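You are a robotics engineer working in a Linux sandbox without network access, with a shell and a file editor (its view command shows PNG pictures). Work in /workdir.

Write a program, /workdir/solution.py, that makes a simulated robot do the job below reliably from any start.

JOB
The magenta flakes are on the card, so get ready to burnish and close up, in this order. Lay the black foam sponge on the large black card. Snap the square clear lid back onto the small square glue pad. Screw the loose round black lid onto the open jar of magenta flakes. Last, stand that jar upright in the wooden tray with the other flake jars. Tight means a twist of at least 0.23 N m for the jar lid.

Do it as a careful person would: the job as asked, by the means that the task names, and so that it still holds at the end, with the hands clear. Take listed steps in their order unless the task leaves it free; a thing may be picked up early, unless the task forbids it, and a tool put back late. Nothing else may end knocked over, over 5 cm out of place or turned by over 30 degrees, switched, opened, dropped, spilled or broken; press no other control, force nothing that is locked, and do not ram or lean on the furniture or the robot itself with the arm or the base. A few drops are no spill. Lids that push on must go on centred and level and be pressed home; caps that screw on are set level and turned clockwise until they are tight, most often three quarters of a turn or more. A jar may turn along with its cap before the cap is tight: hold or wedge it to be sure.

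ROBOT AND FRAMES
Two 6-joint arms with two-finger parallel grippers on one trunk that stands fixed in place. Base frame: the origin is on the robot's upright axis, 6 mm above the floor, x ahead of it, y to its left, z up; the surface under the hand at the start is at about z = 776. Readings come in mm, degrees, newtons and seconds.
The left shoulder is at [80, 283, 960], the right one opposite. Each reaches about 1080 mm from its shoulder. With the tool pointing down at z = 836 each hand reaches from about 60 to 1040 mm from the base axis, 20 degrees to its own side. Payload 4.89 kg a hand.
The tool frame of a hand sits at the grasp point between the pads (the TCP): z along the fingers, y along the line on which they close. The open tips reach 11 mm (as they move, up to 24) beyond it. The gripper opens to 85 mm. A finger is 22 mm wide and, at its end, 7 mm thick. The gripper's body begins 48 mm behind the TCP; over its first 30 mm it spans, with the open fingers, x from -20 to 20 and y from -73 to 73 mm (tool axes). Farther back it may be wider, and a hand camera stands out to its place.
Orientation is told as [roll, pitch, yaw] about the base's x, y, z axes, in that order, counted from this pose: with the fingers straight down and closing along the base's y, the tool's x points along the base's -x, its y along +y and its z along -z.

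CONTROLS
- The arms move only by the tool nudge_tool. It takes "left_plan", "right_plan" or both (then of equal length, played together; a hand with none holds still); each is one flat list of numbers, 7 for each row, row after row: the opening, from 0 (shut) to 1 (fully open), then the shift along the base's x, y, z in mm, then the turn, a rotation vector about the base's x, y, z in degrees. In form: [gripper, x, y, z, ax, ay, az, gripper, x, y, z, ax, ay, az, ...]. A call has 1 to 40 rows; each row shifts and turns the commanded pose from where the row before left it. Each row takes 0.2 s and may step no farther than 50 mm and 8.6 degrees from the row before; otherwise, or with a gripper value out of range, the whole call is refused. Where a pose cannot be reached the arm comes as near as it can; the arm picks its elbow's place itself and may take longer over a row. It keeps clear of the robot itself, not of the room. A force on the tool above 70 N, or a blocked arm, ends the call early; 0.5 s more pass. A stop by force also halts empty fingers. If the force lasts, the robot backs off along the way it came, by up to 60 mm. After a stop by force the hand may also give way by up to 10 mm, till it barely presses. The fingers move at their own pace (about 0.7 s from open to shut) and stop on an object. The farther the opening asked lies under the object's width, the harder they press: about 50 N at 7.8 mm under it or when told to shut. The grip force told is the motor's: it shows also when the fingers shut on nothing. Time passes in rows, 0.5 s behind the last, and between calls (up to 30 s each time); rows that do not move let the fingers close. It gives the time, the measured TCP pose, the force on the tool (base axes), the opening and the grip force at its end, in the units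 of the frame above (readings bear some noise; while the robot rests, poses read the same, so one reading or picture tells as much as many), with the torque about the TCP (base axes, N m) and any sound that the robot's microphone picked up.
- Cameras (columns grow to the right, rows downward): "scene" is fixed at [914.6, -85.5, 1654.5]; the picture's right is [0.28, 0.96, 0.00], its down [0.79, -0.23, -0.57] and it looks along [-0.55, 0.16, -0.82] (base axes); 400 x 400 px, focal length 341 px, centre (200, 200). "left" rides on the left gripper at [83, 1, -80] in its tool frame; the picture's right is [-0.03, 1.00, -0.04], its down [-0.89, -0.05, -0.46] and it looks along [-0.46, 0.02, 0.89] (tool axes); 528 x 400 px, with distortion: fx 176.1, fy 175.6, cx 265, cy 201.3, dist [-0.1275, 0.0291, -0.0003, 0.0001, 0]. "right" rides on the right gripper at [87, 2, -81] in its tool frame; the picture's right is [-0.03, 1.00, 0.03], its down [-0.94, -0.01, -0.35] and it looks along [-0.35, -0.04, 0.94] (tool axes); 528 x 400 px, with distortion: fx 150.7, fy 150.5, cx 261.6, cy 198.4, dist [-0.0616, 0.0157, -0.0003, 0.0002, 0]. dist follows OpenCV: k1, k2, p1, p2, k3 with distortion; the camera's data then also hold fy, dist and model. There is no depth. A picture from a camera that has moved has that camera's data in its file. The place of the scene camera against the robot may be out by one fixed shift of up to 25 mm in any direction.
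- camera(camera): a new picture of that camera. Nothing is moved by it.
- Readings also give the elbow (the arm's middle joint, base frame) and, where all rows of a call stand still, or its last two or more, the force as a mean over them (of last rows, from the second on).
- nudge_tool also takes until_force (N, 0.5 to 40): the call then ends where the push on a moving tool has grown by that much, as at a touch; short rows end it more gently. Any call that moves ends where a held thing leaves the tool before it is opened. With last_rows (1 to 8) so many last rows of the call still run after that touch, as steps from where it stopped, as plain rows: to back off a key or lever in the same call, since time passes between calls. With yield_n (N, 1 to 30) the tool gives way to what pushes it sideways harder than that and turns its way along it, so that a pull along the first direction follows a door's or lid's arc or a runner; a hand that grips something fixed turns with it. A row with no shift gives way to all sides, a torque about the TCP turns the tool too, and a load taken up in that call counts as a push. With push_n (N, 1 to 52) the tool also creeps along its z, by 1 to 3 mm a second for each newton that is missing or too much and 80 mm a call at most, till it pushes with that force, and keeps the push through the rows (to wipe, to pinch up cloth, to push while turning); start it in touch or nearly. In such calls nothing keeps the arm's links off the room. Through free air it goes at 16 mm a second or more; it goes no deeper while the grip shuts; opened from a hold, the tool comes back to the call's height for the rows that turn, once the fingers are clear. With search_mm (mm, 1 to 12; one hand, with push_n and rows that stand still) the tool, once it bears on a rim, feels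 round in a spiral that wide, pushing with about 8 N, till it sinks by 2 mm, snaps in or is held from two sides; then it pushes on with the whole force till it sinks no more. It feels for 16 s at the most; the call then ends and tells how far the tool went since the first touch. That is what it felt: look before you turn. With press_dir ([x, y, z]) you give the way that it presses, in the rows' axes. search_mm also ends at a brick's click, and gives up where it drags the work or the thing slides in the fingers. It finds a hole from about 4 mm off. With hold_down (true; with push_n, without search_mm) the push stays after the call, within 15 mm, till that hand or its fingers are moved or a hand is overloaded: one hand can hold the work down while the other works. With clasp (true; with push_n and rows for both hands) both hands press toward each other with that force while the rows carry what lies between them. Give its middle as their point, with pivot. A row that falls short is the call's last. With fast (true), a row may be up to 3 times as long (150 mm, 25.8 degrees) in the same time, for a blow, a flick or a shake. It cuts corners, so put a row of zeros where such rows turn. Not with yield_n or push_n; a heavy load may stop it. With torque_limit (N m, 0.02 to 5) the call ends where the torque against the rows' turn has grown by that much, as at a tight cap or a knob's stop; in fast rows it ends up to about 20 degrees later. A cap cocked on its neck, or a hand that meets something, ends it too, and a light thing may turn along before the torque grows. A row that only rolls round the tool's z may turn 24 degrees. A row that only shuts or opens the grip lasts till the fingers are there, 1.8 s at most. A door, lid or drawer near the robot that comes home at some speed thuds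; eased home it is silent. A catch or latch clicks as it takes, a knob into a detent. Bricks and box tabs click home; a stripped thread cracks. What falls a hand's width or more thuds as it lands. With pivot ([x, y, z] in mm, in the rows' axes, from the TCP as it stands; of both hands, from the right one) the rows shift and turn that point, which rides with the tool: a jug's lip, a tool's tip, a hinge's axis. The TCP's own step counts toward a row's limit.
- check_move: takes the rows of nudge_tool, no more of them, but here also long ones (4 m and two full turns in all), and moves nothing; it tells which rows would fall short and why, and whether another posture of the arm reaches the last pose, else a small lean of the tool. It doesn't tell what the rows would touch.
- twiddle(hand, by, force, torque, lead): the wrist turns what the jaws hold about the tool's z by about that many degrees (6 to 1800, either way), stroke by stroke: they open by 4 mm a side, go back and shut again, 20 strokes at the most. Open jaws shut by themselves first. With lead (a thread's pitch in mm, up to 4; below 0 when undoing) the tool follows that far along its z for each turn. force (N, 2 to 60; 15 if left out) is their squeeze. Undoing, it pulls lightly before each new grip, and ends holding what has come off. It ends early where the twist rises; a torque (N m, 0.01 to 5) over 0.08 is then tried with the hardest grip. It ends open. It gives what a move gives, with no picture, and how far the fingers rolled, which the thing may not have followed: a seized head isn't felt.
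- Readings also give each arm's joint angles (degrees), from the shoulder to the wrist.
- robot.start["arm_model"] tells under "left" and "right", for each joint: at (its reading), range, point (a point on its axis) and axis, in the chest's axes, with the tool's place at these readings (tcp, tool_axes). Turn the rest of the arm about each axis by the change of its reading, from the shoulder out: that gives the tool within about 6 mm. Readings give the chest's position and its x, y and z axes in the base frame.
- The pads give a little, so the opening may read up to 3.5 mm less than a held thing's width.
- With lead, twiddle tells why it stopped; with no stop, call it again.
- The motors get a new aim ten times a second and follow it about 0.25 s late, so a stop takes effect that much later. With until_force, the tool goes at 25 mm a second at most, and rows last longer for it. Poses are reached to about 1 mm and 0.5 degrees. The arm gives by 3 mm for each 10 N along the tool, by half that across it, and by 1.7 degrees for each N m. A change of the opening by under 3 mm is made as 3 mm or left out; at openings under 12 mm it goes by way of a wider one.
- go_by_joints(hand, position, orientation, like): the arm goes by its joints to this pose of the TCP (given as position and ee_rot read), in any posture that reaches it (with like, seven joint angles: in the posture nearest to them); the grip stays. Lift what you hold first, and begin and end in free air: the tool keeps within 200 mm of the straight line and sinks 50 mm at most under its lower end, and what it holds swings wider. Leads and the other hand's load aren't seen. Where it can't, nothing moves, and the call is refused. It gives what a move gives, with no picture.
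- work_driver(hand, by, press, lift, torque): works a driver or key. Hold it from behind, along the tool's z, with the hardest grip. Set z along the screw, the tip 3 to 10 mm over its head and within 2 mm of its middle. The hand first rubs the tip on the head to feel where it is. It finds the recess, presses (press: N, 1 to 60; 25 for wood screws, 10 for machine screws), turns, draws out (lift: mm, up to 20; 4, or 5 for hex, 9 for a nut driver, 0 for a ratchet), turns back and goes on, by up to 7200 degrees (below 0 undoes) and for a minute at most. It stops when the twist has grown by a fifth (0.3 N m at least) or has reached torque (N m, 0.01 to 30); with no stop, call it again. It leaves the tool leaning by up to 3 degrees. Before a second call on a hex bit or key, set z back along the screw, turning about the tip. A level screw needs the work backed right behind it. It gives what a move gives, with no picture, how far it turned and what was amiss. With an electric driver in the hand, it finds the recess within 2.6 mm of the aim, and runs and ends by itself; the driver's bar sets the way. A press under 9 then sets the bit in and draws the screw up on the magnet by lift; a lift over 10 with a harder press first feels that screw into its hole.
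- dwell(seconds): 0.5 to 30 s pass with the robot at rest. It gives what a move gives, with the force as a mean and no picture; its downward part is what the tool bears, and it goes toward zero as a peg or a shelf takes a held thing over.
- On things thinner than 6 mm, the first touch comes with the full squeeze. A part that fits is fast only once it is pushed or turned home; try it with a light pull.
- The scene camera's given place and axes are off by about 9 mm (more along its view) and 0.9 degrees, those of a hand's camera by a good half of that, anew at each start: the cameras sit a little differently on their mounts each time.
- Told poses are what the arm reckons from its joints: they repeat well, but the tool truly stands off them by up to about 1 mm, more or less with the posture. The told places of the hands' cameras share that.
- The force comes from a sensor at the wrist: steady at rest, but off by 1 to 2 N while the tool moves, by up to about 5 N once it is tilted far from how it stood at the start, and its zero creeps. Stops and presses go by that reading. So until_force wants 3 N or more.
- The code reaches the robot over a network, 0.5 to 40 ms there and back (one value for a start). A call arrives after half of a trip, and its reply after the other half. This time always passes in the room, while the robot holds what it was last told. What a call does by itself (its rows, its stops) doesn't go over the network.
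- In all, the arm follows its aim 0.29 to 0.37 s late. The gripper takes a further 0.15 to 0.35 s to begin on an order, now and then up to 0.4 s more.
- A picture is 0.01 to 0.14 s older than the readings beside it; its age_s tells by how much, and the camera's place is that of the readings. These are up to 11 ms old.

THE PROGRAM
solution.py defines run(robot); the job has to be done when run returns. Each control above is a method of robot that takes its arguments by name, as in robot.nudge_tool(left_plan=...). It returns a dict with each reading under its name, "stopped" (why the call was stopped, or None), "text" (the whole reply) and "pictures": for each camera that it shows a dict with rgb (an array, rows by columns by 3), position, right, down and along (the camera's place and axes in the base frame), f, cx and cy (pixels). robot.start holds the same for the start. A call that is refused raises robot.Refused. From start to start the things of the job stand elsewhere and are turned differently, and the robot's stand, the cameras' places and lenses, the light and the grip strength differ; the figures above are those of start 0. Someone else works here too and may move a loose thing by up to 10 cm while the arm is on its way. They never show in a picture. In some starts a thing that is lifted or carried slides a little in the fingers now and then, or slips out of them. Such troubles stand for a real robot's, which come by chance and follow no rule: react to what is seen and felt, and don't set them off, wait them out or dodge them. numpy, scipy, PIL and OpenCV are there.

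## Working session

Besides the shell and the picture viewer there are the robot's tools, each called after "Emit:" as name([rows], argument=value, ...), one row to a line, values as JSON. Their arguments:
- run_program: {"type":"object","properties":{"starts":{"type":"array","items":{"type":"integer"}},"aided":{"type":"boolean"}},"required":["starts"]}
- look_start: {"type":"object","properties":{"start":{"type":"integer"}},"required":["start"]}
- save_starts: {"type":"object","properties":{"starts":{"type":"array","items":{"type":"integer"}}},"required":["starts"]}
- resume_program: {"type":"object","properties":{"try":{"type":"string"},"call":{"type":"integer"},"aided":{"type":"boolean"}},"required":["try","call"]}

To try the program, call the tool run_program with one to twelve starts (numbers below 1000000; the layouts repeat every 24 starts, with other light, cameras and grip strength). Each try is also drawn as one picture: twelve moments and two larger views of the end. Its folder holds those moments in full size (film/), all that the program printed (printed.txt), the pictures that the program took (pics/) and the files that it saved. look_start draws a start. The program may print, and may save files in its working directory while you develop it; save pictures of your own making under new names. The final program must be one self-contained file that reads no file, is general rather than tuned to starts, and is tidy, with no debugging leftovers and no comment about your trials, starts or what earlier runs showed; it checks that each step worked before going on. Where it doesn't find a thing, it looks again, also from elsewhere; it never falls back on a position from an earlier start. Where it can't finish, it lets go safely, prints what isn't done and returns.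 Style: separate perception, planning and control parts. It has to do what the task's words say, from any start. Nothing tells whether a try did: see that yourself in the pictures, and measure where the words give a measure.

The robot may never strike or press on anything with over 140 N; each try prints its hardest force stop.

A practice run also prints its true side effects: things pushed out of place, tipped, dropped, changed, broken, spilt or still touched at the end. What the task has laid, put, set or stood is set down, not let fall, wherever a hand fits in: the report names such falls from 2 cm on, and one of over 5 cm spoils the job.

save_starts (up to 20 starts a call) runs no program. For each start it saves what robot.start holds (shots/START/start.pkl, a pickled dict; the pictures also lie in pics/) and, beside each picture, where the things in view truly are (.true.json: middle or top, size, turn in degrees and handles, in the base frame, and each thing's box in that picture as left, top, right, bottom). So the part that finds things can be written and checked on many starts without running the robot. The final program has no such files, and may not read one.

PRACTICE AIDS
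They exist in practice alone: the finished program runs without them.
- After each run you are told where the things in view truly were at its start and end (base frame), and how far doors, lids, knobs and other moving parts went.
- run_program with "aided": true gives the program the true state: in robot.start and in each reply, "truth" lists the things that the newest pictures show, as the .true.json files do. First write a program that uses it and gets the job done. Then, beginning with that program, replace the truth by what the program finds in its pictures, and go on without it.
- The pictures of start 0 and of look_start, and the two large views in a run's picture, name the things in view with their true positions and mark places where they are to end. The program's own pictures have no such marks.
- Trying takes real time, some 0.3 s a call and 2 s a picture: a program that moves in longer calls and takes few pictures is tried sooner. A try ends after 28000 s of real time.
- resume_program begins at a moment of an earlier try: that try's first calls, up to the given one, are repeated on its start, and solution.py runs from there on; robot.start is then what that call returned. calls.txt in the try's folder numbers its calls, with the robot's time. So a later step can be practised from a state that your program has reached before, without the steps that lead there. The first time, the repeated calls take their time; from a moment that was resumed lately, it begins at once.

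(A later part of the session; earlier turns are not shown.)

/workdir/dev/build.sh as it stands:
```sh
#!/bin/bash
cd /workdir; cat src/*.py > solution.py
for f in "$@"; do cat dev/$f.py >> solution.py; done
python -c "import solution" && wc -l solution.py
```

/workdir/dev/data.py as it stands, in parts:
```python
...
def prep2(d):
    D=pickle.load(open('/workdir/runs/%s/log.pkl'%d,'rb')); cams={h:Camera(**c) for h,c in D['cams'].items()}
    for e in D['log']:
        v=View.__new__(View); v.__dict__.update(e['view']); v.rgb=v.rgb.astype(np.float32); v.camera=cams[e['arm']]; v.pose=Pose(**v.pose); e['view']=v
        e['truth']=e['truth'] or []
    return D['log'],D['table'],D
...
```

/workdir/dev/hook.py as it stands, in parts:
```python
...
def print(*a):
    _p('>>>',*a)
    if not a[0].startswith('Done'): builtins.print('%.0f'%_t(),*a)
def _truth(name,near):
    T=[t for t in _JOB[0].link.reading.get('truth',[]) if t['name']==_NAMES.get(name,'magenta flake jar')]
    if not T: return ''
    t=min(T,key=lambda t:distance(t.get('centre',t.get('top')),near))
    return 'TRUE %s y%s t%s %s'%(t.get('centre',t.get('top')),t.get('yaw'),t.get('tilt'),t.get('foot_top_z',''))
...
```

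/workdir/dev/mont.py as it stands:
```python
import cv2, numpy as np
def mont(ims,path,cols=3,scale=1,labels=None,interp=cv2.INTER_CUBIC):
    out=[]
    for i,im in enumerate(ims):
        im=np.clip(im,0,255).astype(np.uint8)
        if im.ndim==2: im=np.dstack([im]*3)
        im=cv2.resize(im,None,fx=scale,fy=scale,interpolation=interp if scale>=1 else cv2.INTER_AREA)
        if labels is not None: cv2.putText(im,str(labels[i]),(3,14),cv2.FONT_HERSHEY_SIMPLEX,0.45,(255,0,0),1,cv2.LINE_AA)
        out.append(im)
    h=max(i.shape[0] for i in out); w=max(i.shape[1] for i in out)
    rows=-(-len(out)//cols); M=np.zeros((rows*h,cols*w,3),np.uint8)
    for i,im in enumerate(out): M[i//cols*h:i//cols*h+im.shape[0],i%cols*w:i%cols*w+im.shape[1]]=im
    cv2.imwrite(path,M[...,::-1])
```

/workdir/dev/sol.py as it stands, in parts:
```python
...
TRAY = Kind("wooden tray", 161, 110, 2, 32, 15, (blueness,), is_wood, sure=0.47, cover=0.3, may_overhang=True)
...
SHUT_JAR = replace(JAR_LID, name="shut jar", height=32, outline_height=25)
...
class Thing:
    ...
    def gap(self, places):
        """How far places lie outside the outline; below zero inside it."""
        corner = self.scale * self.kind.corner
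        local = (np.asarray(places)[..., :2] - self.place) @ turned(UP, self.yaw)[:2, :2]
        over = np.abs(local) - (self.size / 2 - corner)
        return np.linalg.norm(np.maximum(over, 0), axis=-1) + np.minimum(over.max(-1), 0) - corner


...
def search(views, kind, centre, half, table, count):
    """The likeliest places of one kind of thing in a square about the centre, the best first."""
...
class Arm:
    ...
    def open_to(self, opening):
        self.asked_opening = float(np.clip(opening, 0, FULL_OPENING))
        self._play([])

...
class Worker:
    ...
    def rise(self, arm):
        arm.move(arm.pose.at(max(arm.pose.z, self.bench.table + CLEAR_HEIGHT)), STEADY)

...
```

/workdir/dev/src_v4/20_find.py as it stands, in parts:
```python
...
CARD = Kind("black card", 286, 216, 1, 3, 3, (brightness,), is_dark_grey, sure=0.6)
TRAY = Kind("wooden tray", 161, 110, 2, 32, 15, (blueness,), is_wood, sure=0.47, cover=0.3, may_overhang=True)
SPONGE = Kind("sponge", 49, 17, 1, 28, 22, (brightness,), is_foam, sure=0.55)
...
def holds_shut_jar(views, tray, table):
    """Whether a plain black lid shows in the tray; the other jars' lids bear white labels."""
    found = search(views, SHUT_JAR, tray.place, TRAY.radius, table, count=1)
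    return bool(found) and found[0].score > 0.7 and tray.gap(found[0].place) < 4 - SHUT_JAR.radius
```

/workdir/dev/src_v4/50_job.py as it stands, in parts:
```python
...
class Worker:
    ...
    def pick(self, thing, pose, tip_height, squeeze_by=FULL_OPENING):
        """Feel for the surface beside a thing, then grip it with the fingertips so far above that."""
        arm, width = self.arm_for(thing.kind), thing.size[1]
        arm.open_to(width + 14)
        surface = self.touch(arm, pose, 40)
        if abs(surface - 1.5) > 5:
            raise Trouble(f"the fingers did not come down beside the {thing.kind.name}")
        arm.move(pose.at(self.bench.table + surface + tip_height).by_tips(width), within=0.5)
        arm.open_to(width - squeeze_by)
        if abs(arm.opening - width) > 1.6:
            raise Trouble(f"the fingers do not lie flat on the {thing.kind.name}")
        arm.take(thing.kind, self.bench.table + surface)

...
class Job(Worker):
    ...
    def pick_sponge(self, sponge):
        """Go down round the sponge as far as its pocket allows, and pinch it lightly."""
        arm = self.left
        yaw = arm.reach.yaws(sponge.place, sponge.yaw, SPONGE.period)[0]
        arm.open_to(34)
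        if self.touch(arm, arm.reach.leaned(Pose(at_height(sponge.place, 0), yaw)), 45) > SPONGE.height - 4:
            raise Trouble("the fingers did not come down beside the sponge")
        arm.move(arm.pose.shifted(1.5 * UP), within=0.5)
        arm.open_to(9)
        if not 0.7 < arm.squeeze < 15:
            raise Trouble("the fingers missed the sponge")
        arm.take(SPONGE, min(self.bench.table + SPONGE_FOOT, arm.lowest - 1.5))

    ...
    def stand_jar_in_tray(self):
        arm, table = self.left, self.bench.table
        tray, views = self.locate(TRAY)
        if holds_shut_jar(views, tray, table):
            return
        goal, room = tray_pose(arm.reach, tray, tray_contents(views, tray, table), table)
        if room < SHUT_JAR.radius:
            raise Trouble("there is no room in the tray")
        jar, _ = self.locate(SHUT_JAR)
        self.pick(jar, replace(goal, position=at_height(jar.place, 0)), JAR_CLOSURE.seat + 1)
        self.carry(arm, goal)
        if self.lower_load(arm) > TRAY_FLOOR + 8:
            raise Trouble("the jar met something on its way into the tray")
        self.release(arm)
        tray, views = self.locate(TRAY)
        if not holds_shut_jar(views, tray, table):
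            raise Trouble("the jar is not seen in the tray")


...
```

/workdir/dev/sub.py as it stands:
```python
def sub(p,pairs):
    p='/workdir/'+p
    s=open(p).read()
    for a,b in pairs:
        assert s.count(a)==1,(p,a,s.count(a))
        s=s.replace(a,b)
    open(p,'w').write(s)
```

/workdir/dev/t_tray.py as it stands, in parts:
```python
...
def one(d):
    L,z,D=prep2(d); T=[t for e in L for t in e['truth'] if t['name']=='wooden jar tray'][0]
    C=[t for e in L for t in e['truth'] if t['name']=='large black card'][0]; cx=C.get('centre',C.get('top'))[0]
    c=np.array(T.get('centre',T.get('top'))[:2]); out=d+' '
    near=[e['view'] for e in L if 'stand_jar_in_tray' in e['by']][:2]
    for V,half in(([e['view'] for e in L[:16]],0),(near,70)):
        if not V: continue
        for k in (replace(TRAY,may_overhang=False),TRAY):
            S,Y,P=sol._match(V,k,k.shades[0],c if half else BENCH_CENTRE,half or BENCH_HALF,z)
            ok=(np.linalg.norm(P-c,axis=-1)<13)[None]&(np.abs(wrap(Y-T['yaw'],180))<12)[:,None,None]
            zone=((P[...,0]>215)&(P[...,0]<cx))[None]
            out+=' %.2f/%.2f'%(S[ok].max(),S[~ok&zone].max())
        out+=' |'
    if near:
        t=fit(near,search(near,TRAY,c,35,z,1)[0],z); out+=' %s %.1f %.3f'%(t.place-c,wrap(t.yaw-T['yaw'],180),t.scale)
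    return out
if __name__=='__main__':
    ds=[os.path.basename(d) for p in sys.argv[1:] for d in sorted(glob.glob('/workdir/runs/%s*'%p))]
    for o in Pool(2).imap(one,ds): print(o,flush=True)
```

View /tmp/tv.png

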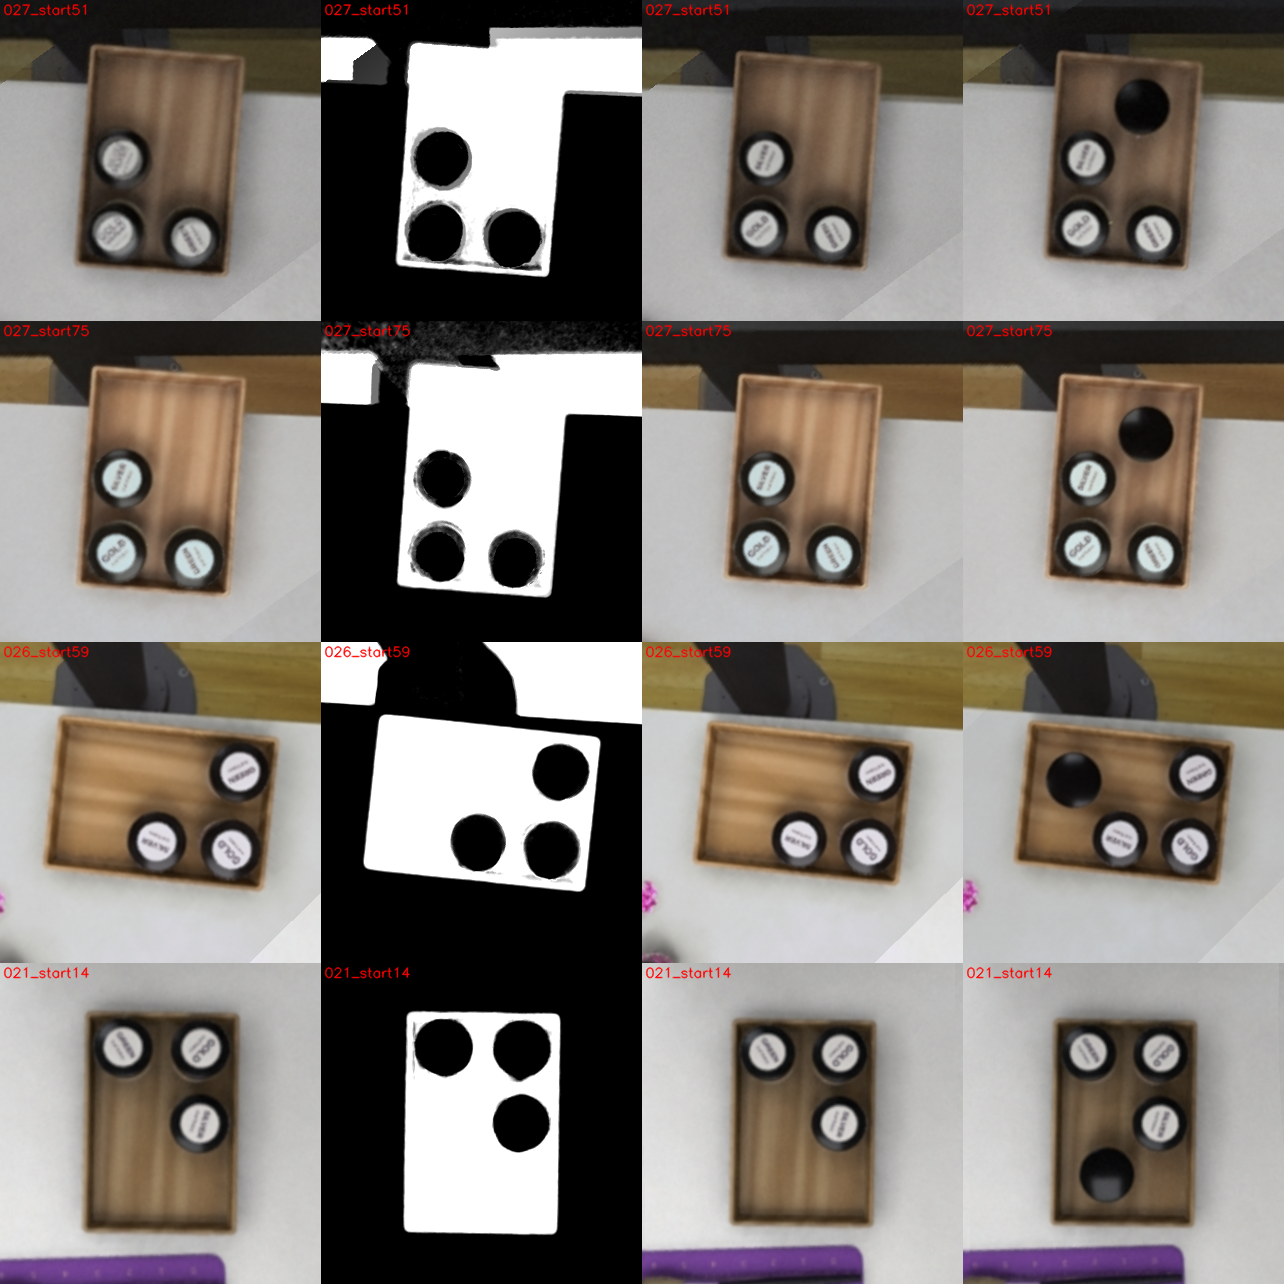

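```bash
cd /workdir/dev && cat > t_hold.py <<'E'
from data import *
from multiprocessing import Pool
def one(d):
    L,z,D=prep2(d); T=[t for e in L for t in e['truth'] if t['name']=='wooden jar tray'][0]
    tray=Thing(TRAY,np.array(T.get('centre',T.get('top'))[:2]),T['yaw'])
    near=[e['view'] for e in L if 'stand_jar_in_tray' in e['by']]
    if len(near)!=6: return d
    out=d
    for V in near[:2],near[-2:]:
        f=[t for t in search(V,SHUT_JAR,tray.place,TRAY.radius,z,count=4) if tray.gap(t.place)<4-21]
        out+=' %.2f'%(f[0].score if f else 0)
    return out
if __name__=='__main__':
    ds=[os.path.basename(d) for p in sys.argv[1:] for d in sorted(glob.glob('/workdir/runs/%s*'%p))]
    print(' | '.join(Pool(2).map(one,ds)).replace('start',''))
E
python t_hold.py 021 026 027; timeout 500 python t_tray.py 027
```

```text
021_10 | 021_11 | 021_12 | 021_13 | 021_14 | 021_17 | 021_18 | 021_19 | 021_3 | 021_5 | 021_8 | 021_9 | 026_48 0.24 0.91 | 026_49 0.17 0.96 | 026_50 0.14 0.93 | 026_51 | 026_52 0.09 0.93 | 026_53 0.07 0.95 | 026_54 0.12 0.89 | 026_55 0.37 0.95 | 026_56 0.03 0.86 | 026_57 0.07 0.86 | 026_58 0.06 0.92 | 026_59 0.05 0.93 | 027_51 0.26 0.94 | 027_60 0.09 0.95 | 027_61 0.04 0.88 | 027_62 0.12 0.81 | 027_63 0.22 0.93 | 027_64 0.07 0.88 | 027_65 0.10 0.91 | 027_66 0.18 0.96 | 027_67 0.12 0.93 | 027_75 0.06 0.95
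027_start51  0.40/0.49 0.54/0.40 | 0.45/0.48 0.54/0.42 | [-1.16 -1.7 ] 0.2 1.020
027_start60  0.69/0.49 0.60/0.42 | 0.83/0.48 0.79/0.42 | [ 1.36 -0.74] 0.5 1.000
027_start61  0.75/0.53 0.65/0.47 | 0.84/0.48 0.81/0.46 | [0.32 0.21] 0.3 0.999
027_start62  0.81/0.51 0.72/0.47 | 0.85/0.51 0.82/0.49 | [-0.47  0.82] 0.2 1.004
027_start63  0.68/0.53 0.67/0.50 | 0.84/0.48 0.80/0.44 | [-1.34 -0.56] 0.1 1.020
027_start64  0.82/0.52 0.74/0.46 | 0.84/0.49 0.82/0.45 | [0.21 0.06] 0.2 1.001
027_start65  0.81/0.50 0.73/0.50 | 0.84/0.48 0.81/0.49 | [-0.13 -0.17] 0.1 1.000
027_start66  0.75/0.48 0.71/0.50 | 0.83/0.47 0.81/0.45 | [ 0.02 -0.46] -0.3 1.005
027_start67  0.84/0.56 0.75/0.49 | 0.87/0.48 0.85/0.47 | [0.04 0.03] -0.2 0.998
027_start75  0.40/0.48 0.52/0.38 | 0.45/0.49 0.53/0.42 | [ 1.21 -0.59] 0.5 0.995
```

```bash
cd /workdir && cat > dev/probe.py <<'E'


def _main(job):
    a=job.left
    for o in (9,5,5,2,2):
        a.open_to(o)
        builtins.print(o,'opening',a.opening,'squeeze',a.squeeze,_truth('sponge',a.tips))
    a.open_to(34); job.rise(a)
    builtins.print(_truth('sponge',a.tips))
    for o in (9,9,9,5,5,5,5):
        a.open_to(o)
        builtins.print(o,'opening',a.opening,'squeeze',a.squeeze)
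E
dev/build.sh hook probe
```

```text
1566 solution.py
```

Emit:
resume_program(try="026_start56", call=92, aided=true)

```text
start 56: the program ran to its end; ended at 176 s after 14 calls; force stops 0; side effects: none; picture: runs/030_start56/film.png
truly, at the start (base frame, mm): burnishing sponge middle [969.0, 105.0, 795.0]; large black card middle [807.0, -175.0, 782.0], its own corners [[699.0, -31.0, 782.0], [699.0, -317.0, 781.0], [915.0, -318.0, 782.0], [915.0, -32.0, 782.0]], 100% lying open; mini stamp pad middle [501.0, -287.0, 786.0], turned -86.0 degrees; magenta flake jar middle [590.0, 202.0, 792.0], turned -156.0 degrees; wooden jar tray top [593.0, 364.0, 783.0], turned -27.0 degrees; jar lid middle [605.0, 388.0, 806.0], turned -44.0 degrees; soft mop brush middle [741.0, 250.0, 787.0], turned -174.0 degrees; pad lid middle [531.0, -410.0, 785.0], turned -55.0 degrees; glue pen middle [750.0, -424.0, 787.0], turned -99.0 degrees; jar lid middle [562.0, -166.0, 784.0], turned -95.0 degrees; ring stamp middle [828.0, 213.0, 803.0], turned -64.0 degrees; wooden jar tray middle [593.0, 364.0, 788.0], turned -27.0 degrees; jar lid middle [535.0, 363.0, 806.0], turned 6.0 degrees; jar lid middle [559.0, 411.0, 806.0], turned -69.0 degrees; green flake jar middle [535.0, 363.0, 796.0], turned 6.0 degrees; jar lid middle [877.0, 386.0, 802.0], turned -59.0 degrees
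truly, at the end (base frame, mm): burnishing sponge middle [969.0, 103.0, 796.0]; large black card middle [807.0, -175.0, 782.0], its own corners [[699.0, -31.0, 782.0], [699.0, -317.0, 781.0], [915.0, -318.0, 782.0], [915.0, -32.0, 782.0]], 100% lying open; mini stamp pad middle [501.0, -287.0, 786.0], turned -86.0 degrees; magenta flake jar middle [590.0, 202.0, 792.0], turned -156.0 degrees; wooden jar tray top [593.0, 364.0, 783.0], turned -27.0 degrees; blister tray middle [967.0, 106.0, 790.0], turned -84.0 degrees; box dust tab middle [1115.0, 123.0, 796.0], turned to 0.0 degrees (shut 95.0, open 0.0); star stamp middle [975.0, 278.0, 803.0], turned -123.0 degrees; ring stamp middle [828.0, 213.0, 803.0], turned -64.0 degrees; heart stamp middle [911.0, 293.0, 803.0], turned -78.0 degrees; adhesive sheet pack middle [1174.0, 25.0, 816.0], turned -95.0 degrees; tool set box middle [1182.0, 12.0, 796.0], turned -108.0 degrees; box flap middle [1211.0, 98.0, 810.0], turned to 88.0 degrees (shut 0.0, open 150.0); soft mop brush middle [741.0, 250.0, 787.0], turned -174.0 degrees; jar lid middle [877.0, 386.0, 802.0], turned -59.0 degrees; empty jar middle [877.0, 386.0, 792.0], turned -59.0 degrees
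truly, parts that move: box dust tab turns from 95 (shut) to 0 (open) degrees: 0 at the start, 0 to 0 on the way, 0 at the end; dial turns from 0 (shut) to 355 (open) degrees: 0 at the start, 0 to 0 on the way, 0 at the end; window box lid turns from 0 (shut) to 170 (open) degrees: -0 at the start, -0 to -0 on the way, -0 at the end; box flap turns from 0 (shut) to 150 (open) degrees: 88 at the start, 88 to 88 on the way, 88 at the end
9 opening 8.8 squeeze 1.4 TRUE [968.0, 104.0, 794.0] yNone tNone 
5 opening 3.1 squeeze 2.5 TRUE [968.0, 104.0, 794.0] yNone tNone 
5 opening 3.1 squeeze 2.4 TRUE [968.0, 104.0, 794.0] yNone tNone 
2 opening 2.1 squeeze 1.7 TRUE [970.0, 105.0, 794.0] yNone tNone 
2 opening 2.1 squeeze 1.8 TRUE [970.0, 105.0, 794.0] yNone tNone 
TRUE [969.0, 103.0, 796.0] yNone tNone 
9 opening 9.7 squeeze 0.1
9 opening 9.7 squeeze 0.0
9 opening 9.7 squeeze 0.1
5 opening 5.7 squeeze 0.0
5 opening 5.7 squeeze 0.0
5 opening 5.7 squeeze 0.1
5 opening 5.7 squeeze 0.1
```

```bash
cd /workdir && python - <<'E'
import sys; sys.path.insert(0,'dev')
from sub import sub
sub('src/20_find.py',[
("sure=0.47, cover=0.3","sure=0.42, cover=0.3"),
('''    found = search(views, SHUT_JAR, tray.place, TRAY.radius, table, count=1)
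    return bool(found) and found[0].score > 0.7 and tray.gap(found[0].place) < 4 - SHUT_JAR.radius
''','''    return any(jar.score > 0.58 and tray.gap(jar.place) < 4 - SHUT_JAR.radius
               for jar in search(views, SHUT_JAR, tray.place, TRAY.radius, table, count=4))
''')])
sub('src/50_job.py',[
("        if abs(arm.opening - width) > 1.6:\n","        if not -3.5 < arm.opening - width < (3.5 if thing.kind.round else 1.6):\n"),
('''        arm.open_to(9)
        if not 0.7''','''        arm.open_to(9)
        if arm.squeeze < 1.2:
            arm.open_to(5)
        if not 0.7'''),
('''        if holds_shut_jar(views, tray, table):
            return
''','''        if TRAY in self.tried and holds_shut_jar(views, tray, table):
            return
        self.tried.add(TRAY)
''')])
E
dev/build.sh hook
```

```text
1557 solution.py
```

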